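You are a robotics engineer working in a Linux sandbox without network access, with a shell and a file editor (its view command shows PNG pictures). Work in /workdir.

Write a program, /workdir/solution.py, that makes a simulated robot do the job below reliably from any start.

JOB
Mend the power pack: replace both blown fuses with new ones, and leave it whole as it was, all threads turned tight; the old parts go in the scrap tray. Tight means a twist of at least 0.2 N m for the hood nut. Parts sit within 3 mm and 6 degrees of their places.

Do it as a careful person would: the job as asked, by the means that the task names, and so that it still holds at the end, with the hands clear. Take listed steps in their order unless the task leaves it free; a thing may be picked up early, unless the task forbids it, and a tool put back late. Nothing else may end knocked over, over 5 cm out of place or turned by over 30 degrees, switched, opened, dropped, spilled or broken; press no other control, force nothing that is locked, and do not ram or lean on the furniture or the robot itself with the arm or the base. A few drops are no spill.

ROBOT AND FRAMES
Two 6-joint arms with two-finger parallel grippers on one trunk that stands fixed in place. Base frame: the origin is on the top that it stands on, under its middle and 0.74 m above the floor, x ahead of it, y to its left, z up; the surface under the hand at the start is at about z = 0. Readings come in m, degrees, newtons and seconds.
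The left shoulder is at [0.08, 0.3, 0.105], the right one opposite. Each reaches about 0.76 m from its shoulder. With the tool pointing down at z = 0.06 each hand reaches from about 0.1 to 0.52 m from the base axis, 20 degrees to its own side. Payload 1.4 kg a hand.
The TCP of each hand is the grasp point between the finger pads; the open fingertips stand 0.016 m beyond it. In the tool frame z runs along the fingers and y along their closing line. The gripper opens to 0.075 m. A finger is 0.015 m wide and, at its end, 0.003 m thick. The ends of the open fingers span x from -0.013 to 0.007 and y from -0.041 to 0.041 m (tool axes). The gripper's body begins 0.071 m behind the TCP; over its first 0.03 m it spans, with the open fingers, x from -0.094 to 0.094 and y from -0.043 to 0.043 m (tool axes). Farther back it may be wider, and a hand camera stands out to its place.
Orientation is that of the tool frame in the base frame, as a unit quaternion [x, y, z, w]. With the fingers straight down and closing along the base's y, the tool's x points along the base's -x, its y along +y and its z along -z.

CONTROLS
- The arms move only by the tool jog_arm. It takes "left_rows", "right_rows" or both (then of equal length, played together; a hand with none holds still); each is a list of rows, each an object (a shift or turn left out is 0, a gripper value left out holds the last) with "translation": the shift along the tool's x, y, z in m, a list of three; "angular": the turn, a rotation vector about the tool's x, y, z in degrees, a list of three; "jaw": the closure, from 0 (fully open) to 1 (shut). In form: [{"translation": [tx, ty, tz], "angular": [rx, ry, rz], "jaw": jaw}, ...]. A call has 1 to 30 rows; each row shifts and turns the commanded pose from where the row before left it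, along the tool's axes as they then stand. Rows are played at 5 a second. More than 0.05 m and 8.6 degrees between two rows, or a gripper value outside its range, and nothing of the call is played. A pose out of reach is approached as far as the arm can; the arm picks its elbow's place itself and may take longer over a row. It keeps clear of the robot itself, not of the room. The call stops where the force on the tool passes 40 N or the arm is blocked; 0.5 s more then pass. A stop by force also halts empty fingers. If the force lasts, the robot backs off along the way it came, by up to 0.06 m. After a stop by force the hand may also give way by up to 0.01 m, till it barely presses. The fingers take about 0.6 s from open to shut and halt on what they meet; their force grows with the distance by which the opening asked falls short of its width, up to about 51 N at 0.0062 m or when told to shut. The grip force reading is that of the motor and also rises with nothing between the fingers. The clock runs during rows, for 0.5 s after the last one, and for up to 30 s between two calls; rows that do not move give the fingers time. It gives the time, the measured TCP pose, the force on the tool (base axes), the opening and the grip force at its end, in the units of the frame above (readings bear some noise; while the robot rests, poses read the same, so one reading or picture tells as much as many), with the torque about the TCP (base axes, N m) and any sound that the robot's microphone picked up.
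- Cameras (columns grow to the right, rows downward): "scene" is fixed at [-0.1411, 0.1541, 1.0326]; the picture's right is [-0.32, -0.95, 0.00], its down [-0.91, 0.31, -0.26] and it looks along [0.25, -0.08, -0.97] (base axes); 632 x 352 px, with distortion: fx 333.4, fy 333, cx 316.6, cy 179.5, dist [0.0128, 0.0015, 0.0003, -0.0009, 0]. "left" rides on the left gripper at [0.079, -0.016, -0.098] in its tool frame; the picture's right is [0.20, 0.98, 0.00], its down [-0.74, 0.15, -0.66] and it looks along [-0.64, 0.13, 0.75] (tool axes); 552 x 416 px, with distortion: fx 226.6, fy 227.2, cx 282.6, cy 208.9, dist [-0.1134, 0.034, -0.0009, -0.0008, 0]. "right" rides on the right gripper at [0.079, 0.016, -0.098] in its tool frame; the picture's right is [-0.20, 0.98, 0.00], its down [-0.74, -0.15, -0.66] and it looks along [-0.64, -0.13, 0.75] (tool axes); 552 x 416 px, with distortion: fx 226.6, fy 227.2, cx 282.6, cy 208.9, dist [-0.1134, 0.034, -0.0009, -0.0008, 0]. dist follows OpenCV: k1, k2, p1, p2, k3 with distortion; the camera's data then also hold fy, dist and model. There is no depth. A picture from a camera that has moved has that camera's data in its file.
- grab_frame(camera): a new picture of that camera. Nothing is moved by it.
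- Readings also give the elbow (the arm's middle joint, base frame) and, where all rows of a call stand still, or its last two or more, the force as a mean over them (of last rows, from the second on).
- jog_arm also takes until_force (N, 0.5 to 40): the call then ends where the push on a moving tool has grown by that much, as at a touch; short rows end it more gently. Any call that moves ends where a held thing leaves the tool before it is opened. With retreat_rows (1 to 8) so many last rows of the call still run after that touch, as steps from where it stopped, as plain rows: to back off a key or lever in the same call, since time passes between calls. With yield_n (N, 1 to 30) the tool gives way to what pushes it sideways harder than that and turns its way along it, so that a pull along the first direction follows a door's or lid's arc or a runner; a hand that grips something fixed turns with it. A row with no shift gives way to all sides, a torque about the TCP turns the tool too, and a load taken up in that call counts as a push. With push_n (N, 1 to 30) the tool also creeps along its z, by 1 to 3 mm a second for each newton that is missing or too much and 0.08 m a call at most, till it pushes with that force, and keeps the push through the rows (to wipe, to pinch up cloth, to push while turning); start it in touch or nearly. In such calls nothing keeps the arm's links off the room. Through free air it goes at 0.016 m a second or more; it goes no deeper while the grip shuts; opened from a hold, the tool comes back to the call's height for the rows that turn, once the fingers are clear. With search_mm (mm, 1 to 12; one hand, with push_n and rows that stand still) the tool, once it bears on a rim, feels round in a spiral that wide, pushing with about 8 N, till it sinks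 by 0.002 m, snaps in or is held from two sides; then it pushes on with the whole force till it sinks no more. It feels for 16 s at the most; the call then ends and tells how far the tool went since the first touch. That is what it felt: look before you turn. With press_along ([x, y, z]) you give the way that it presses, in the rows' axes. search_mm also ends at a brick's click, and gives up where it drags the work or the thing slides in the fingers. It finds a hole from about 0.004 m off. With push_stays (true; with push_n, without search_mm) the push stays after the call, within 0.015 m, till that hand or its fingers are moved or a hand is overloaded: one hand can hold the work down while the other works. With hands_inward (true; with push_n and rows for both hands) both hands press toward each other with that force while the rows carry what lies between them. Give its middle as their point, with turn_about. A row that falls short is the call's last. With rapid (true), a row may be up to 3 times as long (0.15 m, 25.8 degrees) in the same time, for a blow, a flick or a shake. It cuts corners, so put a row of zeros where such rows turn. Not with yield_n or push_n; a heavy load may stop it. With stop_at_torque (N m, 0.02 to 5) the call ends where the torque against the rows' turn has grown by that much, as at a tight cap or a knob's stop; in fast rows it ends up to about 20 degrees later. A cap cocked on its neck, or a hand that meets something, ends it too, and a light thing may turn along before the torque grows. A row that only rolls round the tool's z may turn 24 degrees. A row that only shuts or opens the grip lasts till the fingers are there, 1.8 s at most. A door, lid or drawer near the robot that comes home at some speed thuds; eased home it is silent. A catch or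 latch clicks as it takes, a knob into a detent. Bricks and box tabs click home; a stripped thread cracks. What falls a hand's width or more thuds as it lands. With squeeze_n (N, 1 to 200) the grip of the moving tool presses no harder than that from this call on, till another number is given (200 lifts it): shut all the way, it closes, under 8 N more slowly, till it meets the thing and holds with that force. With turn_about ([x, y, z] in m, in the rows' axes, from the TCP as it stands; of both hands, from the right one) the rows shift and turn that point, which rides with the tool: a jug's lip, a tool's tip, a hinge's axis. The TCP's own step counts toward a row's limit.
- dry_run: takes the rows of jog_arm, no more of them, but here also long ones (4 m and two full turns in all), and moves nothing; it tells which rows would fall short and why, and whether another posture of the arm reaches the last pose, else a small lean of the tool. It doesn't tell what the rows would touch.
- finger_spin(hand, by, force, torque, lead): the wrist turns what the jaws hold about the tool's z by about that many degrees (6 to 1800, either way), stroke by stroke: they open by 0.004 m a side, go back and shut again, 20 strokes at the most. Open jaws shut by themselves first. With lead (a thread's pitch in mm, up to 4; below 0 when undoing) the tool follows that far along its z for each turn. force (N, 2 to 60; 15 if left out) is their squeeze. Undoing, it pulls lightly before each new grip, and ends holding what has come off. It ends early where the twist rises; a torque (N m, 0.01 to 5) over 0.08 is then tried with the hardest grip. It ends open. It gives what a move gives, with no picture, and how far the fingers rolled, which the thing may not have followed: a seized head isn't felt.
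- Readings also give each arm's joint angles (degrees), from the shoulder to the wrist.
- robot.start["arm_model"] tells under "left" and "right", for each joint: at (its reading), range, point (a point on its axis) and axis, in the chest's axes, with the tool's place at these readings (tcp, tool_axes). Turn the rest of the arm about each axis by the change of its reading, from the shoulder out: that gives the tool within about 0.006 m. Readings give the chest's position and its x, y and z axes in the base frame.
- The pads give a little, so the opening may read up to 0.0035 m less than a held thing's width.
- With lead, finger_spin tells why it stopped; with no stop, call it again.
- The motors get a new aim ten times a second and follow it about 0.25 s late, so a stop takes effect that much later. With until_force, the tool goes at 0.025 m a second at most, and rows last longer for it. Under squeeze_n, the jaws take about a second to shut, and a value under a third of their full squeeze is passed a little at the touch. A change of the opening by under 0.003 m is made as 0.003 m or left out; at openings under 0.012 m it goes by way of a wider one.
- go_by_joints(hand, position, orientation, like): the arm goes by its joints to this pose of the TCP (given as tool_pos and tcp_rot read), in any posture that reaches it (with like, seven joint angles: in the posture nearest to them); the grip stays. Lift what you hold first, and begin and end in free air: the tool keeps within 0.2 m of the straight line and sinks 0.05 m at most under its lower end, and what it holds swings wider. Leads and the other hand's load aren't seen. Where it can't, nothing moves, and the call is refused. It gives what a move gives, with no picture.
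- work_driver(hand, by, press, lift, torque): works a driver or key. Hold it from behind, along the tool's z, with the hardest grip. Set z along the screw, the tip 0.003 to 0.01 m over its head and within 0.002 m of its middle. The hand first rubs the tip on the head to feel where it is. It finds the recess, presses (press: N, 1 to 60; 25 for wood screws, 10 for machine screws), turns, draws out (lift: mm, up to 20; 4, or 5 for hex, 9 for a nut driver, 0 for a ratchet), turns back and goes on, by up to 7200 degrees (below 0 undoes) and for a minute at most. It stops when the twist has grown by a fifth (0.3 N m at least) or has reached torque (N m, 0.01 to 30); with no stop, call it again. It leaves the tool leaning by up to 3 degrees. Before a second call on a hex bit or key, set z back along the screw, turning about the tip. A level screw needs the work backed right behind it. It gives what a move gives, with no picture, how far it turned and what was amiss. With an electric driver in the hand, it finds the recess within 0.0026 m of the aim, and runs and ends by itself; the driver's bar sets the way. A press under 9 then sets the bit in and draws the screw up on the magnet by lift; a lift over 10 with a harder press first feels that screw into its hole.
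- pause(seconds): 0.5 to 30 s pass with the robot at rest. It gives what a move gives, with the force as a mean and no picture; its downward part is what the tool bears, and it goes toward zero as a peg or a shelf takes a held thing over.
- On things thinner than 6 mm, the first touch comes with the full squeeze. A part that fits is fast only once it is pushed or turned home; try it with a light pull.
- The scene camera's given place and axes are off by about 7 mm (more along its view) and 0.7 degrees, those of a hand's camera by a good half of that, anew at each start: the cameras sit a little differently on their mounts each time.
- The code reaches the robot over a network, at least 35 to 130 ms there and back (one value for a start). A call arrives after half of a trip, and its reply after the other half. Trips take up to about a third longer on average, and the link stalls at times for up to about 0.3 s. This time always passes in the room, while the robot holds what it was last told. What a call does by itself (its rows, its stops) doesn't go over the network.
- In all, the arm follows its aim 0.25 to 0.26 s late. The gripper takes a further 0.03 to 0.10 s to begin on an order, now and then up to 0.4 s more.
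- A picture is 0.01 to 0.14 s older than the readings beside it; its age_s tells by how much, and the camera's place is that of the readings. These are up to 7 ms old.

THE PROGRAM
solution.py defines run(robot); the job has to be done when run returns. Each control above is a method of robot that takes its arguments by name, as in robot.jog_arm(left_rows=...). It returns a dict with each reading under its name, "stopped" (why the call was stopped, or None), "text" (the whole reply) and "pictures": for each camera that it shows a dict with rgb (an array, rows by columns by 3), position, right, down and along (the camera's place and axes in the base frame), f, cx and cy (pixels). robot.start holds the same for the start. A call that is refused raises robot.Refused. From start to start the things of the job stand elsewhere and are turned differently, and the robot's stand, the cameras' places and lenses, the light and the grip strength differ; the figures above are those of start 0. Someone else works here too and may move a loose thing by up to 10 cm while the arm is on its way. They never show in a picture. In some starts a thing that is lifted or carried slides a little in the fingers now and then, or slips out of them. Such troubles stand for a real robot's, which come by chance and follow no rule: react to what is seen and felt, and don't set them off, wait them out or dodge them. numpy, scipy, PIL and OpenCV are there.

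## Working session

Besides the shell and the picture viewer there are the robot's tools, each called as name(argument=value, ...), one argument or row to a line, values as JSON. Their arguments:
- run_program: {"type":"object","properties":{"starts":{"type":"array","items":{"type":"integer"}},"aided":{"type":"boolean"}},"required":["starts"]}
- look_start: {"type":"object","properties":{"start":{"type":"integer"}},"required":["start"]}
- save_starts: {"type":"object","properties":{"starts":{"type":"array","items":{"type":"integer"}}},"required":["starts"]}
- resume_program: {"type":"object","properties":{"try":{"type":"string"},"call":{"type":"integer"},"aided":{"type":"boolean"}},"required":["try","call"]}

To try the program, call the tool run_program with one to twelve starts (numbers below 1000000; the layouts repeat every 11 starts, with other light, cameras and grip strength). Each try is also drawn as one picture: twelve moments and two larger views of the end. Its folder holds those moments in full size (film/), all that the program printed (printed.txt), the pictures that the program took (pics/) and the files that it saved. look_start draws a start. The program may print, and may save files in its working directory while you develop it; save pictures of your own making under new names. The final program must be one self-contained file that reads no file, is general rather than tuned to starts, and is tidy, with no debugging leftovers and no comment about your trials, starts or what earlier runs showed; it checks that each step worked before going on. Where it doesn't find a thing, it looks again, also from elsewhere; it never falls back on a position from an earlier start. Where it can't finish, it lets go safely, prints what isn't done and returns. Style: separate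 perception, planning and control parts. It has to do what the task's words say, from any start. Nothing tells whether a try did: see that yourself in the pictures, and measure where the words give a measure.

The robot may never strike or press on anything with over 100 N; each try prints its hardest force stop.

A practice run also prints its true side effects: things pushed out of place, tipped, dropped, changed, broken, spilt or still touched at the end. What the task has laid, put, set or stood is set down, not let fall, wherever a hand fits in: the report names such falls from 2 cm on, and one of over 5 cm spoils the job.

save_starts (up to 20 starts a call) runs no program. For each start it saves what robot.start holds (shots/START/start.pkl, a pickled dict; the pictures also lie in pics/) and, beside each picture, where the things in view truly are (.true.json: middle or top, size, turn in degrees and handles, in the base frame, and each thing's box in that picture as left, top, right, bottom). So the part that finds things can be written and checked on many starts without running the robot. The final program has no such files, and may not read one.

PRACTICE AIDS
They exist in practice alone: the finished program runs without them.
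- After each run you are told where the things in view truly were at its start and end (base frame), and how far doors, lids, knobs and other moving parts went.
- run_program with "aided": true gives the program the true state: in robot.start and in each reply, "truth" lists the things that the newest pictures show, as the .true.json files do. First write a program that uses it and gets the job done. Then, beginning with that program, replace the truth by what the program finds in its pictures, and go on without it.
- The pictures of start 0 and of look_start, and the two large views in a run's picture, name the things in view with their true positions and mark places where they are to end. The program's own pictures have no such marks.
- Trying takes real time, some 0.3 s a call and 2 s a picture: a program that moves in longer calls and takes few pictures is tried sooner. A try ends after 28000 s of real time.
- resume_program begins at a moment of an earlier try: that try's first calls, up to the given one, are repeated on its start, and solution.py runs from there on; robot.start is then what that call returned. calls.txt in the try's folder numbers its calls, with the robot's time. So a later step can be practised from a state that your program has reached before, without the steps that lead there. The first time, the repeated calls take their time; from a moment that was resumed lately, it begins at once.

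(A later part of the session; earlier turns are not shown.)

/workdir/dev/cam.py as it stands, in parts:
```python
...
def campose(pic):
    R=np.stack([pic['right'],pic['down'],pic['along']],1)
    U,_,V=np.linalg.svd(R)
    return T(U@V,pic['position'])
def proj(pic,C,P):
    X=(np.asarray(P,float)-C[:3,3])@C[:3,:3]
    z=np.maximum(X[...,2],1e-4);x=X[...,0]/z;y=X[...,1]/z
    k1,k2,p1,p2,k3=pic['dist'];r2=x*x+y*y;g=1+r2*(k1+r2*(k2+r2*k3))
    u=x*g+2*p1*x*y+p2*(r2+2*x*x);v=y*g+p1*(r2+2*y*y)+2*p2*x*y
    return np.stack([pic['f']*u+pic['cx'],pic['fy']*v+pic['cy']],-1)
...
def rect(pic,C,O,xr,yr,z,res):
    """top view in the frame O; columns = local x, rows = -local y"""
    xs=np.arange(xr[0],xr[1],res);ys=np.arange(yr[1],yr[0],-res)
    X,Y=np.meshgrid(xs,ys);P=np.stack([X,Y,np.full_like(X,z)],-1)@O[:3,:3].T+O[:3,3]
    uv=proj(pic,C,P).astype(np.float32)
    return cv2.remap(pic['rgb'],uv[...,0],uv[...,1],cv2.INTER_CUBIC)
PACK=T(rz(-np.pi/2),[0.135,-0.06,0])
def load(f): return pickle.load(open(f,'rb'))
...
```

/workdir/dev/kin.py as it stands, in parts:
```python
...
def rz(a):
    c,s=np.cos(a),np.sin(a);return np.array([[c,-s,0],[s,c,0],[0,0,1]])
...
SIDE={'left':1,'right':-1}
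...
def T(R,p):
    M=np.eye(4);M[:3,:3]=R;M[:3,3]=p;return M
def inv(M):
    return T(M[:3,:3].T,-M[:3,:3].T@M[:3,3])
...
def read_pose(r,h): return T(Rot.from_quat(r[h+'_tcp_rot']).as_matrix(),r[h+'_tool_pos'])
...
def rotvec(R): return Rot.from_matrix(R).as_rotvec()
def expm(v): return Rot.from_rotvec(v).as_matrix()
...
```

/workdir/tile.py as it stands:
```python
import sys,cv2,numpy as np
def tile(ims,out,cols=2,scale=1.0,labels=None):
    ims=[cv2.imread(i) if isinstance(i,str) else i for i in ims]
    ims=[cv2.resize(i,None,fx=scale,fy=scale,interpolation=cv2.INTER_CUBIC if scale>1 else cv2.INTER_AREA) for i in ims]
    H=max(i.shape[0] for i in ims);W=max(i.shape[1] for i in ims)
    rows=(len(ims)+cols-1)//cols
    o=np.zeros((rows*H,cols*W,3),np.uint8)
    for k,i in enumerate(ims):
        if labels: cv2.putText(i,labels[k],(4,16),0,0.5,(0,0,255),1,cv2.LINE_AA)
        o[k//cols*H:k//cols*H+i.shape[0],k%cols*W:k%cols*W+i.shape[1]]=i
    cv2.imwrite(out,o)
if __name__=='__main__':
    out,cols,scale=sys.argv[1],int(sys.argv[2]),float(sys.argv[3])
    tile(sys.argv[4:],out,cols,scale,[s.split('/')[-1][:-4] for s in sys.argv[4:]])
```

View /workdir/tmp/a.png

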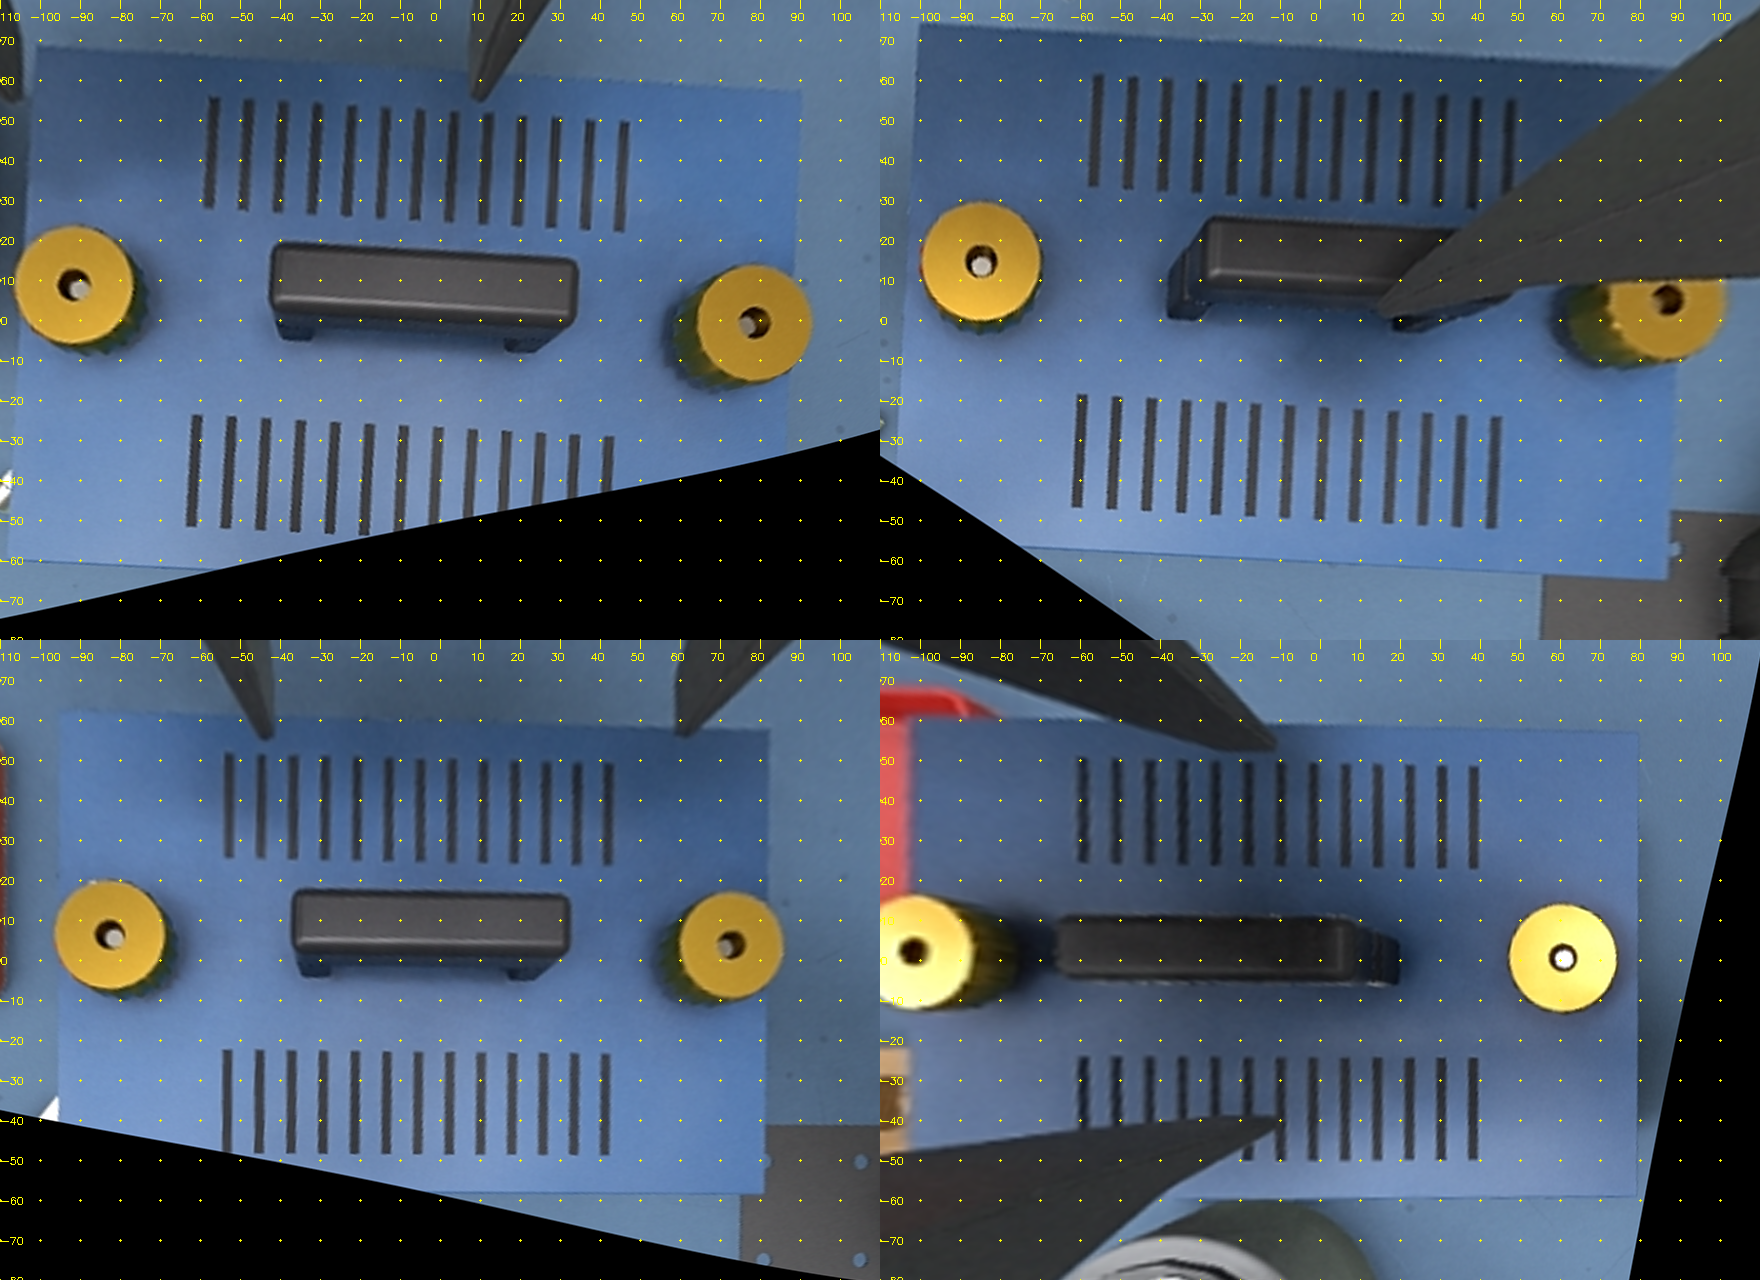

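```bash
cd /workdir/dev; cat > fit.py <<'EOF'
from cam import *
from scipy.optimize import least_squares
from scipy.ndimage import map_coordinates
def seg(a,b,n,inward):
    a,b=np.array(a,float),np.array(b,float)
    P=a+(b-a)*((np.arange(n)+.5)/n)[:,None]
    return P,np.tile((b-a)/np.linalg.norm(b-a),(n,1)),np.tile(np.array(inward,float),(n,1))
def slot_edges(w=0.0026,y0=0.024,y1=0.050,z=0.09):
    E=[]
    for x in np.arange(-6,7)*0.008:
        for s in (1,-1):
            E.append(seg([x-w/2,s*(y0+.002),z],[x-w/2,s*(y1-.002),z],5,[1,0,0]))
            E.append(seg([x+w/2,s*(y0+.002),z],[x+w/2,s*(y1-.002),z],5,[-1,0,0]))
            E.append(seg([x-w/4,s*y0,z],[x+w/4,s*y0,z],1,[0,s,0]))
            E.append(seg([x-w/4,s*y1,z],[x+w/4,s*y1,z],1,[0,-s,0]))
    return [np.concatenate(e) for e in zip(*E)]
def search(pic,img,C,P,Tn,In,rng):
    """img falls toward In"""
    u=proj(pic,C,P);t=proj(pic,C,P+Tn*1e-4)-u;t/=np.linalg.norm(t,axis=1,keepdims=True)
    n=np.stack([-t[:,1],t[:,0]],1);n*=np.sign(((proj(pic,C,P+In*1e-4)-u)*n).sum(1))[:,None]
    s=np.arange(-rng-1,rng+1.01,0.25)
    X=u[:,None]+s[None,:,None]*n[:,None]
    v=map_coordinates(img,[X[...,1],X[...,0]],order=1,cval=np.nan)
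    g=v[:,:-4]-v[:,4:];s=s[2:-2]
    g=np.nan_to_num(g,nan=-9);k=g[:,1:-1].argmax(1)+1;i=np.arange(len(k))
    a,b,c=g[i,k-1],g[i,k],g[i,k+1];ok=(b>=a)&(b>=c)&(a>-8)&(c>-8)
    # centroid of the peak
    idx=np.clip(k[:,None]+np.arange(-4,5),0,g.shape[1]-1);wt=np.clip(g[i[:,None],idx]-0.4*b[:,None],0,None)
    d=(wt*s[idx]).sum(1)/np.maximum(wt.sum(1),1e-9)
    return u+n*d[:,None],n,b*ok
def delta(C,x,c=np.zeros(3)):
    R=expm(x[3:6]);return T(R,c-R@c+x[:3])@C
def coarse(pic,C,O,z=0.09):
    res=0.0005;xr=(-.1,.1);yr=(-.09,.09)
    im=rect(pic,C,O,xr,yr,z,res)[...,2].astype(np.float32)
    cl=cv2.morphologyEx(im,cv2.MORPH_CLOSE,np.ones((1,11)));r=np.clip((cl-im)/(cl+10),0,.4)
    best=(-1,)
    for sc in np.arange(0.88,1.13,0.02):
        for a in np.radians(np.arange(-8,8.1,1.5)):
            X,Y=np.meshgrid(np.arange(-130,131)*res,-np.arange(-120,121)*res)
            x=(X*np.cos(a)+Y*np.sin(a))/sc;y=(-X*np.sin(a)+Y*np.cos(a))/sc
            t=(np.abs((x+.004)%.008-.004)<.0015)&(np.abs(x)<.052)&(np.abs(np.abs(y)-.037)<.013)
            m=cv2.matchTemplate(r,t.astype(np.float32),cv2.TM_CCOEFF_NORMED)
            _,v,_,l=cv2.minMaxLoc(m)
            if v>best[0]: best=(v,sc,a,xr[0]+(l[0]+130)*res,yr[1]-(l[1]+120)*res)
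    v,sc,a,x,y=best
    Cl=inv(O)@C;Cl[:3,3]=(Cl[:3,3]-[x,y,z])/sc+[0,0,z];Cl=T(rz(-a),[0,0,0])@Cl
    return O@Cl,best
def refine(pic,C,O,E=None):
    P,Tn,In=E or slot_edges()
    img=np.log(cv2.GaussianBlur(pic['rgb'][...,2].astype(np.float32),(0,0),0.5)+10)
    Cl=inv(O)@C
    for rng in (3,3,3,2,2,1.5,1.5):
        m,n,b=search(pic,img,Cl,P,Tn,In,rng);ok=b>0.08
        f=lambda x:((proj(pic,delta(Cl,x),P[ok])-m[ok])*n[ok]).sum(1)
        r=least_squares(f,np.zeros(6),loss='cauchy',f_scale=0.15*rng,x_scale=[1e-3]*3+[1e-2]*3)
        Cl=delta(Cl,r.x)
    return O@Cl,(P[ok],m[ok],n[ok],r.fun,In[ok])
if __name__=='__main__':
    import glob
    out={}
    for f in sorted(glob.glob(sys.argv[1]+'/[LR]*.pkl')):
        d=load(f);p=d['pic'];C0=campose(p)
        C,b=coarse(p,C0,PACK);C,o=refine(p,C,PACK)
        Mt=C@inv(C0)@read_pose(d['r'],d['h'])
        print(f[-7:],np.round(b,3),len(o[3]),'%.2f'%np.median(abs(o[3])),np.round((C[:3,3]-C0[:3,3])*1e3,1),np.round(np.degrees(rotvec(C[:3,:3]@C0[:3,:3].T)),2),'tcp',np.round((Mt[:3,3]-d['r'][d['h']+'_tool_pos'])*1e3,1))
        out[f]=(C,o)
    pickle.dump(out,open(sys.argv[1]+'/fit.p','wb'))
EOF
python3 fit.py ../runs/004_start6
```

```text
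/L0.pkl [ 0.735  1.06  -0.061 -0.001  0.004] 237 0.11 [-10.2 -11.5 -12.9] [-0.63 -0.46  3.23] tcp [ -5.4 -10.4 -11.8]
/L1.pkl [ 0.687  1.08  -0.061  0.003  0.006] 218 0.09 [ -9.9 -10.9 -13.1] [-0.55 -0.37  3.1 ] tcp [ -5.4  -9.8 -12.2]
L10.pkl [ 0.717  1.06  -0.035 -0.001  0.005] 245 0.10 [-10.8 -11.7 -12.5] [-0.51 -0.42  3.09] tcp [ -6.3 -10.6 -11.5]
L11.pkl [ 0.661  1.08  -0.061  0.     0.005] 202 0.10 [-11.3 -11.6 -12.6] [-0.5  -0.49  3.13] tcp [ -6.5 -10.4 -11.6]
/L2.pkl [ 0.828  1.06  -0.061 -0.001  0.006] 312 0.09 [-13.2 -10.3 -13.1] [-0.53 -0.42  3.17] tcp [ -8.1 -10.1 -12.2]
/L3.pkl [ 0.833  1.08  -0.061 -0.007  0.004] 310 0.16 [ -5.3 -12.6 -12.4] [-0.55 -0.38  2.96] tcp [ -2.4 -10.1 -11.5]
/L4.pkl [ 0.809  1.06  -0.061 -0.008 -0.001] 288 0.24 [  1.9  -9.5 -11. ] [-0.58 -0.33  3.02] tcp [  1.6  -6.4 -10.7]
/L5.pkl [ 0.699  1.1   -0.061  0.005  0.005] 223 0.11 [-16.   -5.  -13.3] [-0.54 -0.55  3.31] tcp [-10.6  -7.2 -12.8]
/L6.pkl [ 0.855  1.04  -0.061 -0.007  0.009] 312 0.10 [-11.8 -13.5  -9.6] [-0.5   0.32  2.67] tcp [ -7.9 -12.2  -9. ]
/L7.pkl [ 0.724  1.06  -0.035 -0.001  0.007] 241 0.10 [-11.4 -11.6 -12.9] [-0.56 -0.39  2.97] tcp [ -7.  -10.6 -12. ]
/L8.pkl [ 0.698  1.08  -0.035 -0.001  0.005] 229 0.10 [-11.1 -11.8 -12.5] [-0.52 -0.42  2.99] tcp [ -6.6 -10.7 -11.5]
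/L9.pkl [ 0.778  1.08  -0.035 -0.001  0.006] 279 0.08 [-11.3 -11.6 -12.6] [-0.49 -0.44  3.08] tcp [ -6.6 -10.4 -11.7]
/R0.pkl [ 0.653  1.02  -0.009 -0.009  0.001] 202 0.12 [ 0.7 -4.5  5.3] [-1.68  0.62  0.3 ] tcp [-0.7 -7.1  2.9]
/R1.pkl [ 0.606  1.04  -0.009 -0.009  0.   ] 180 0.10 [ 1.1 -4.9  5.6] [-1.74  0.72  0.43] tcp [-0.6 -7.6  3.1]
R10.pkl [ 0.655  1.04  -0.009 -0.01   0.001] 201 0.10 [-0.1 -4.4  5.2] [-1.81  0.46  0.3 ] tcp [-1.2 -7.3  2.7]
R11.pkl [ 0.796  1.02  -0.009 -0.009  0.002] 283 0.09 [-0.1 -4.3  4.9] [-1.73  0.38  0.27] tcp [-1.  -7.   2.7]
R12.pkl [ 0.838  1.02  -0.009 -0.009  0.002] 301 0.09 [ 0.1 -4.2  5. ] [-1.72  0.4   0.27] tcp [-1.  -6.9  2.7]
R13.pkl [ 0.686  1.02  -0.009 -0.009  0.002] 214 0.08 [-0.2 -4.2  4.5] [-1.62  0.35  0.23] tcp [-1.  -6.9  2.3]
R14.pkl [ 0.61   1.02  -0.009 -0.009  0.002] 175 0.13 [-4.5 -3.  11.5] [-3.06 -0.79 -0.23] tcp [-2.9 -8.5  8.6]
/R2.pkl [ 0.82   1.    -0.009 -0.011 -0.001] 301 0.16 [ 1.2 -5.3  3.8] [-1.97  0.2  -0.04] tcp [ 0.9 -8.7  1.1]
/R3.pkl [ 0.806  1.    -0.009 -0.01   0.   ] 288 0.18 [ 1.4 -5.4  4. ] [-2.03  0.28  0.28] tcp [ 0.5 -8.8  1.2]
/R4.pkl [ 0.919  1.    -0.009 -0.007  0.002] 312 0.18 [-0.6 -3.7  3.6] [-1.51  0.36  0.42] tcp [-1.5 -5.8  2. ]
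/R5.pkl [ 0.887  0.98  -0.009 -0.006  0.001] 311 0.21 [-0.6 -0.1  1.8] [-1.89  0.34  0.34] tcp [-1.1 -2.8  2. ]
/R6.pkl [ 0.812  1.02  -0.009 -0.012 -0.003] 302 0.16 [ 3.1 -6.1  3.9] [-2.21  0.19 -0.03] tcp [ 2.8 -9.9  1.2]
/R7.pkl [ 0.802  0.98  -0.009 -0.01  -0.001] 264 0.25 [ 0.3 -3.8  2.6] [-2.17  0.02  0.19] tcp [ 0.1 -7.4 -0.1]
/R8.pkl [ 0.873  1.02  -0.009 -0.014  0.002] 302 0.15 [ 0.2 -6.3  3.1] [-2.27  0.4   0.57] tcp [-1.2 -8.9 -0.8]
/R9.pkl [ 0.754  1.    -0.009 -0.006  0.001] 236 0.14 [ 1.3 -2.5  4.8] [-1.59  0.51  0.23] tcp [ 0.1 -5.5  3.1]
```

```bash
cd /workdir/dev; cat > ba.py <<'EOF'
from fit import *
run=sys.argv[1]
F=load(run+'/fit.p')
for H in 'LR':
    fs=[f for f in F if f.split('/')[-1][0]==H and len(F[f][1][3])>195 and int(f.split('/')[-1][1:-4])<12]
    D=[load(f) for f in fs]
    def model(P,In,g):
        P=P.copy();P[:,0]-=In[:,0]*g[0]
        end=np.abs(In[:,1])>.5;outer=end&(np.abs(P[:,1])>.037);inner=end&~outer
        P[outer,1]+=np.sign(P[outer,1])*g[1];P[inner,1]+=np.sign(P[inner,1])*g[2];return P
    def mkpic(p,k):
        p=dict(p);p['f']=p['f']*(1+k[0]);p['fy']=p['fy']*(1+k[1]);p['cx']+=k[2];p['cy']+=k[3];p['dist']=p['dist']+np.array([k[4],k[5],k[6],k[7],0]);return p
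    def res(x,useK):
        r=[]
        for i,(f,d) in enumerate(zip(fs,D)):
            C,(P,m,n,_,In)=F[f]
            r.append(((proj(mkpic(d['pic'],x[3:11]*useK),delta(inv(PACK)@C,x[11+6*i:17+6*i]),model(P,In,x[:3]))-m)*n).sum(1))
        return np.concatenate(r)
    for useK in (np.zeros(8),np.array([1,1,1,1,0,0,0,0]),np.ones(8)):
        r=least_squares(res,np.zeros(11+6*len(fs)),args=(useK,),loss='cauchy',f_scale=0.2,x_scale='jac',max_nfev=30)
        print(H,np.median(abs(r.fun)),r.cost,r.x[:3]*1e3,r.x[3:11])
EOF
python3 ba.py ../runs/004_start6
```

```text
L 0.09884677635087881 23.138505485008057 [-0.0938 -0.076   0.0618] [ 23.4261   7.717  -46.5859 -12.6577   4.8352 -38.1201  17.9359  38.7102]
L 0.09848545964041037 22.94867994244349 [-0.0942 -0.0595  0.0719] [  0.0053   0.0062  -0.6636   0.1573  46.7165  96.7161 153.2904 317.7596]
L 0.09876043106487983 22.90998725863515 [-0.0943 -0.0809  0.0581] [-0.0032  0.0162  0.6917 -6.7413  0.0009  0.0035  0.003   0.0012]
R 0.08402169662918871 18.523965181708856 [-0.1621 -0.061   0.1315] [ -743.6753   810.3324  -293.337    107.099     67.4208   681.7071   923.3876 -1955.4221]
R 0.08164034402897002 18.238417391911657 [-0.1622 -0.0948  0.1145] [   0.0059    0.0013   -0.5168    2.2686 -128.9818   28.0643 -452.7034  -40.7994]
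R 0.0823263575176002 18.23147661605655 [-0.1622 -0.0945  0.1147] [ 0.0082  0.0011 -0.3379  3.1406 -0.0006 -0.0003 -0.0008  0.0001]
```

```bash
cd /workdir/dev; sed -i 's/def slot_edges(w=0.0026/def slot_edges(w=0.00236/' fit.py; python3 fit.py ../runs/004_start6 > /dev/null; cat > kfit.py <<'EOF'
from fit import *
run=sys.argv[1]
F=load(run+'/fit.p')
for H,h in zip('LR',('left','right')):
    fs=[f for f in F if f.split('/')[-1][0]==H and len(F[f][1][3])>195 and np.median(abs(F[f][1][3]))<0.15]
    D=[load(f) for f in fs]
    mount=[inv(read_pose(d['r'],h))@campose(d['pic']) for d in D]
    print('mount',np.array([m[:3,3] for m in mount]).mean(0),np.array([m[:3,3] for m in mount]).std(0))
    K=mount[0]
    Q=[ik(h,campose(d['pic'])@inv(K)) for d in D]
    def res(x,pr=True):
        r=[]
        Kx=K@T(expm(np.radians(x[9:12])),x[6:9]*1e-3)
        for f,d,q in zip(fs,D,Q):
            C,(P,m,n,_,In)=F[f]
            Cp=fk(h,q+x[:6])@Kx
            r.append(((proj(d['pic'],inv(PACK)@Cp,P)-m)*n).sum(1))
            if not pr: print(f[-7:],np.round((C[:3,3]-Cp[:3,3])*1e3,1),np.round(np.degrees(rotvec(C[:3,:3]@Cp[:3,:3].T)),2),np.round(((C@inv(Kx))[:3,3]-(Cp@inv(Kx))[:3,3])*1e3,1),np.median(abs(r[-1])).round(2))
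        return np.concatenate(r+[x/np.array([3]*6+[3]*3+[.4]*3)*2])
    r=least_squares(res,np.zeros(12),loss='soft_l1',f_scale=1)
    print(h,r.x);res(r.x,False)
    Kx=K@T(expm(np.radians(r.x[9:12])),r.x[6:9]*1e-3);print(Kx[:3,3])
    for f,q in zip(fs,Q): print(f[-7:],np.round(q,1),np.round(ik(h,F[f][0]@inv(Kx))-q,2))
EOF
python3 kfit.py ../runs/004_start6
```

```text
mount [ 0.0788 -0.016  -0.0987] [0.0002 0.0003 0.0002]
left [ 0.8789  0.5941  1.2211 -1.5902  0.0012  3.6581 -0.9381  1.3579  5.4445 -0.4898 -0.3784 -0.244 ]
/L0.pkl [-1.9 -0.5 -1.5] [-0.18 -0.69  0.52] [-0.1 -0.5 -0.8] 0.22
/L1.pkl [-1.3 -0.7 -1.6] [-0.11 -0.57  0.39] [ 0.1 -0.6 -1.1] 0.22
L10.pkl [-2.5 -0.8 -1. ] [-0.06 -0.65  0.38] [-1.  -0.7 -0.5] 0.31
L11.pkl [-2.9 -0.7 -1.2] [-0.04 -0.72  0.42] [-1.2 -0.5 -0.6] 0.16
/L2.pkl [-2.9 -0.5 -1.6] [-0.13 -0.8   0.46] [-1.  -0.6 -1.1] 0.16
/L3.pkl [-0.9  0.  -0.7] [-0.1  -0.37  0.28] [-0.1  0.2 -0.2] 0.24
/L4.pkl [-0.5  1.6  0.6] [-0.65 -0.04  0.3 ] [-0.5  0.9  0.4] 0.3
/L5.pkl [-3.3  0.2 -1.7] [-0.37 -1.11  0.58] [-0.7 -0.6 -1.6] 0.38
/L6.pkl [-3.5 -0.6 -0.1] [ 0.16 -0.74  0.14] [-2.3 -0.3  0.2] 0.24
/L7.pkl [-3.1 -0.6 -1.5] [-0.08 -0.62  0.28] [-1.8 -0.6 -1. ] 0.18
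/L8.pkl [-2.8 -0.8 -1.1] [-0.06 -0.66  0.29] [-1.4 -0.7 -0.5] 0.45
/L9.pkl [-2.9 -0.5 -1.2] [-0.06 -0.66  0.36] [-1.3 -0.4 -0.7] 0.18
[ 0.074  -0.0162 -0.0957]
/L0.pkl [75.3 15.5 81.1 83.4 89.9  0.3] [ 1.15  0.35  1.66 -2.12  0.62  4.46]
/L1.pkl [75.4 15.5 86.8 78.  89.9  0.3] [ 1.09  0.5   1.54 -2.05  0.52  4.27]
L10.pkl [75.4 15.3 81.4 83.3 90.   0.2] [ 1.31  0.48  1.45 -1.91  0.62  4.48]
L11.pkl [75.4 15.3 81.4 83.2 90.   0.2] [ 1.38  0.42  1.54 -1.95  0.69  4.58]
/L2.pkl [ 77.6  17.7  77.4  84.6  90.2 -12.2] [ 1.35  0.39  1.72 -2.17  0.76  4.59]
/L3.pkl [70.2 25.1 69.2 85.5 89.9 24.7] [ 1.    0.28  1.68 -1.94  0.32  4.05]
/L4.pkl [64.4 19.  76.9 84.3 89.9 64.2] [ 0.77 -0.3   2.33 -2.41 -0.23  3.85]
/L5.pkl [ 81.4  15.6  83.8  80.9  90.2 -38.6] [ 1.45  0.27  2.05 -2.58  1.05  4.82]
/L6.pkl [76.9 11.  74.7 79.6 90.4  1.6] [ 1.67  0.57  1.19 -1.51  0.97  4.37]
/L7.pkl [75.3 15.3 81.  83.4 90.2  0.4] [ 1.44  0.39  1.65 -2.04  0.59  4.5 ]
/L8.pkl [75.3 15.3 81.1 83.5 90.   0.2] [ 1.4   0.47  1.46 -1.92  0.63  4.47]
/L9.pkl [75.4 15.4 81.1 83.3 90.   0.2] [ 1.37  0.39  1.61 -1.97  0.63  4.51]
mount [ 0.0784  0.0163 -0.0974] [0.0001 0.0002 0.0001]
right [  0.0295   2.3024   0.6797   0.7136   2.0235  -0.1844  -0.635    5.4574 -12.9279  -0.241    1.529    1.1382]
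/R0.pkl [-1.  -2.4 -4.6] [ 1.27 -0.5  -0.08] [ 0.1  0.1 -2.8] 0.32
R10.pkl [-1.9 -2.3 -4.8] [ 1.14 -0.68 -0.12] [-0.4 -0.2 -3. ] 0.31
R11.pkl [-1.8 -2.3 -5. ] [ 1.24 -0.71 -0.13] [-0.2  0.1 -3. ] 0.33
R12.pkl [-1.6 -2.2 -4.9] [ 1.24 -0.68 -0.12] [-0.1  0.2 -2.9] 0.29
R13.pkl [-1.8 -2.4 -5.5] [ 1.38 -0.74 -0.15] [-0.2  0.3 -3.4] 0.27
/R2.pkl [-1.7 -3.9 -4.3] [ 1.48 -0.63 -0.41] [ 0.1 -1.1 -2.1] 0.52
/R3.pkl [-1.4 -3.  -4.2] [ 1.43 -0.57 -0.13] [-0.1 -0.1 -2.2] 0.37
/R4.pkl [-0.8 -1.6 -0.9] [ 0.77 -0.35 -0.02] [-0.1 -0.1  0. ] 0.78
/R5.pkl [ 0.8 -1.9  2.6] [ 0.65  0.7  -0.05] [-0.6 -0.7  1.3] 0.52
/R6.pkl [-1.5 -5.2 -5.4] [ 2.12 -0.35 -0.35] [-0.4 -0.7 -2.8] 0.22
/R7.pkl [-1.  -2.1 -1.6] [ 0.96 -0.48 -0.03] [-0.1 -0.2 -0.1] 0.5
/R8.pkl [-1.6 -3.  -1.9] [ 0.73 -0.27  0.19] [-1.5 -1.6 -0.4] 0.54
/R9.pkl [-1.4 -3.4 -4.3] [ 1.5  -0.47 -0.18] [-0.3 -0.2 -2.7] 0.13
[ 0.083   0.0165 -0.1109]
/R0.pkl [ 66.8  -9.5 107.7  81.8  89.9  -3.1] [-0.02  1.08  2.05 -0.8   1.98 -0.17]
R10.pkl [ 67.1  -9.3 107.5  81.8  90.3  -2.9] [ 0.22  1.04  2.15 -0.8   2.19  0.14]
R11.pkl [ 67.1  -9.2 107.4  81.9  90.3  -2.9] [ 0.17  1.01  2.16 -0.89  2.18  0.1 ]
R12.pkl [ 67.1  -9.2 107.4  81.9  90.3  -3. ] [ 0.15  1.05  2.12 -0.87  2.16  0.06]
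R13.pkl [ 67.1  -9.2 107.4  81.9  90.3  -3. ] [ 0.16  0.93  2.28 -1.06  2.15  0.11]
/R2.pkl [ 75.4   5.3  91.2  83.4  90.1 -14.4] [ 0.02  0.64  2.71 -1.23  2.24  0.22]
/R3.pkl [ 75.2   4.8  97.3  78.2  90.1 -14.4] [ 0.11  0.91  2.4  -1.13  2.2   0.04]
/R4.pkl [64.5  6.2 92.4 81.1 90.1 19.1] [ 0.03  1.5   1.41 -0.06  2.01 -0.17]
/R5.pkl [57.6  3.2 95.8 81.1 90.1 57.5] [-0.49  1.95  0.86  0.7   1.12 -0.72]
/R6.pkl [ 79.3   2.9  96.3  81.2  90.1 -40.5] [-0.01  0.24  3.15 -1.83  1.96  0.12]
/R7.pkl [76.6 20.7 76.7 82.5 90.1  1.3] [ 0.13  1.22  1.98 -0.54  2.26 -0.04]
/R8.pkl [74.5 -0.4 82.6 82.8 89.9 -0.6] [ 0.29  1.1   2.03 -0.21  2.11 -0.13]
/R9.pkl [71.2  5.7 97.2 86.7 90.6 -3.9] [-0.01  0.91  2.29 -1.06  1.95 -0.05]
```

```bash
cd /workdir/dev; cat > kfit2.py <<'EOF'
from fit import *
run=sys.argv[1]
F=load(run+'/fit.p')
def mkpic(p,k):
    p=dict(p);p['f']=p['f']*(1+k[0]/100);p['fy']=p['fy']*(1+k[0]/100+k[1]/100);p['cx']+=k[2];p['cy']+=k[3];p['dist']=p['dist']+np.array([k[4]/100,0,0,0,0]);return p
for H,h in zip('LR',('left','right')):
    fs=[f for f in F if f.split('/')[-1][0]==H and len(F[f][1][3])>195 and np.median(abs(F[f][1][3]))<0.15 and int(f.split('/')[-1][1:-4])<(9 if H=='L' else 11)]
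    D=[load(f) for f in fs]
    K=inv(read_pose(D[0]['r'],h))@campose(D[0]['pic'])
    Q=[ik(h,campose(d['pic'])@inv(K)) for d in D]
    n=len(fs)
    for name,sk,sj,sp in [('plain',[.01]*5,.01,.01),('K',[1,.3,3,3,1],.01,.01),('J',[.01]*5,.15,.01),('K+J',[1,.3,3,3,1],.15,.01),('K+J+P',[1,.3,3,3,1],.15,3),('J+P',[.01]*5,.15,3)]:
        sig=np.r_[[3]*6,[5]*3,[1]*3,sk,[sp]*3,[sp/3]*3,[sj]*6*n]
        def res(x):
            r=[]
            Kx=T(expm(np.radians(x[9:12]))@K[:3,:3],K[:3,3]+x[6:9]*1e-3)
            O=PACK@T(expm(np.radians(x[20:23])),x[17:20]*1e-3)
            for i,(f,d,q) in enumerate(zip(fs,D,Q)):
                C,(P,m,nn,_,In)=F[f]
                Cp=fk(h,q+x[:6]+x[23+6*i:29+6*i])@Kx
                r.append(((proj(mkpic(d['pic'],x[12:17]),inv(O)@Cp,P)-m)*nn).sum(1)/0.3)
            return np.concatenate(r+[x/sig])
        r=least_squares(res,np.zeros(len(sig)),loss='soft_l1',f_scale=1,x_scale=sig)
        x=r.x
        print(h,name,'cost %.0f'%r.cost,'prior %.0f'%((x/sig)**2).sum(),'q',x[:6].round(2),'mount',x[6:12].round(2),'K',x[12:17].round(2),'P',x[17:23].round(1),'J',x[23:].reshape(-1,6).std(0).round(2))
EOF
python3 kfit2.py ../runs/004_start6
```

```text
left plain cost 487 prior 2211 q [ 1.19 -0.27  1.58 -1.88  0.28  3.97] mount [-6.72 -0.12  5.85  0.11  0.06 -0.22] K [ 0.   -0.01 -0.   -0.   -0.  ] P [ 0.  0.  0. -0.  0. -0.] J [0.11 0.06 0.03 0.04 0.03 0.07]
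left K cost 460 prior 1619 q [ 1.23 -0.28  2.05 -2.28  0.4   3.82] mount [-8.74 -0.02  4.91  0.62  0.67 -0.22] K [-0.87 -0.53 -1.34 -1.83 -0.03] P [ 0.  0.  0. -0.  0. -0.] J [0.1  0.04 0.03 0.01 0.03 0.05]
left J cost 306 prior 27 q [ 1.28 -0.58  1.73 -1.94  0.34  4.14] mount [-7.47 -0.22  6.93 -0.01  0.18 -0.21] K [ 0. -0. -0. -0. -0.] P [ 0.  0.  0. -0.  0. -0.] J [0.16 0.06 0.04 0.07 0.09 0.06]
left K+J cost 302 prior 25 q [ 1.3  -0.49  1.5  -1.73  0.4   4.09] mount [-7.59 -0.33  7.95  0.18  0.25 -0.2 ] K [-0.19  0.   -0.57 -0.73 -0.18] P [ 0.  0.  0. -0.  0. -0.] J [0.15 0.05 0.04 0.06 0.09 0.06]
left K+J+P cost 297 prior 12 q [ 0.2   0.37  1.11 -1.97 -0.7   2.87] mount [-6.73 -0.81  4.51  0.18  0.2  -0.12] K [-0.22 -0.04 -0.53 -0.55 -0.19] P [ 1.6  0.7  0.5 -1.1 -0.1 -0.2] J [0.09 0.02 0.03 0.05 0.03 0.03]
left J+P cost 301 prior 12 q [ 0.13  0.25  1.29 -2.08 -0.81  2.86] mount [-6.5  -0.78  3.81  0.01  0.13 -0.12] K [ 0. -0. -0. -0. -0.] P [ 1.3  0.6  0.7 -1.1 -0.1 -0.2] J [0.1  0.02 0.03 0.05 0.03 0.03]
right plain cost 595 prior 4785 q [-0.58  1.18  1.24  0.11  0.62 -0.63] mount [ 4.23  1.84 -9.83 -0.31 -0.58 -0.18] K [ 0.   -0.01 -0.   -0.   -0.01] P [-0. -0.  0.  0. -0. -0.] J [0.11 0.06 0.11 0.13 0.03 0.04]
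right K cost 550 prior 3246 q [-0.61  1.32  2.34 -0.91  0.66 -0.65] mount [ -0.27   0.93 -11.25  -0.58   0.74  -0.15] K [-2.77 -0.79 -0.33 -4.08 -0.07] P [-0. -0.  0. -0. -0. -0.] J [0.11 0.08 0.1  0.01 0.02 0.05]
right J cost 321 prior 28 q [-0.68  0.87  0.02  1.27  0.43 -0.68] mount [ 3.09  2.27 -3.58 -0.06 -0.3  -0.23] K [ 0. -0. -0. -0. -0.] P [-0. -0.  0.  0. -0. -0.] J [0.13 0.06 0.11 0.14 0.05 0.07]
right K+J cost 314 prior 24 q [-0.67  0.99 -0.1   1.36  0.47 -0.65] mount [ 1.76  1.87 -1.81 -0.17  0.27 -0.21] K [-1.04 -0.19 -0.36 -2.29 -0.01] P [-0. -0.  0.  0. -0. -0.] J [0.11 0.06 0.11 0.1  0.05 0.08]
right K+J+P cost 310 prior 15 q [-1.13  1.35 -0.03  1.27 -0.26 -0.24] mount [ 1.44  1.54 -3.78 -0.23  0.27 -0.14] K [-1.13 -0.19 -0.36 -2.48 -0.02] P [-0.9 -1.8  0.6 -0.8 -0.  -1. ] J [0.09 0.04 0.05 0.07 0.04 0.06]
right J+P cost 317 prior 18 q [-1.11  1.04  0.17  1.25 -0.29 -0.2 ] mount [ 2.79  1.99 -5.23 -0.12 -0.35 -0.15] K [ 0. -0. -0. -0. -0.] P [-0.3 -2.   0.6 -0.8  0.  -1. ] J [0.1  0.04 0.05 0.11 0.05 0.05]
```

```bash
cd /workdir/dev; python3 -c "
from cam import *
ims=[];lab=[]
for n in ['L7','L8','L9','L10','L11','R10','R11','R12','R13','R14']:
    d=load(f'../runs/004_start6/{n}.pkl');p=d['pic'];h=d['h'];w=d['r'][h+'_grip_width']
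    K=inv(read_pose(d['r'],h))@campose(p)
    im=p['rgb'][140:260,190:370,::-1].astype(float);im=(255*(im/255)**0.6).astype(np.uint8)
    im=cv2.resize(im,None,fx=3.4,fy=3.4,interpolation=cv2.INTER_CUBIC)
    for s in (1,-1):
        for P in ([0,s*w/2,0],[0,s*w/2,.016],[.007,s*w/2,.016],[-.013,s*w/2,.016]):
            u=(proj(p,K,P)-[190,140]+.5)*3.4-.5;cv2.circle(im,tuple(int(round(a)) for a in u),2,(0,0,255) if P[2] else (0,255,0),-1)
    ims.append(im);lab.append(f'{n} {w}')
tile(ims,'../tmp/a.png',3,1,lab)
ims=[]
for i in range(11):
  for h in SIDE:
    s=load(f'../shots/{i}/start.pkl');p=s['pictures'][h];w=.075
    K=inv(read_pose(s,h))@campose(p)
    im=cv2.resize(p['rgb'][140:240,180:380,::-1],None,fx=2,fy=2,interpolation=cv2.INTER_CUBIC)
    for s in (1,-1):
        for P in ([0,s*w/2,0],[0,s*w/2,.016]):
            u=(proj(p,K,P)-[180,140]+.5)*2-.5;cv2.circle(im,tuple(int(round(a)) for a in u),2,(0,0,255) if P[2] else (0,255,0),-1)
    ims.append(im)
tile(ims,'../tmp/b.png',4,1)
"
```

```text
(no output)
```

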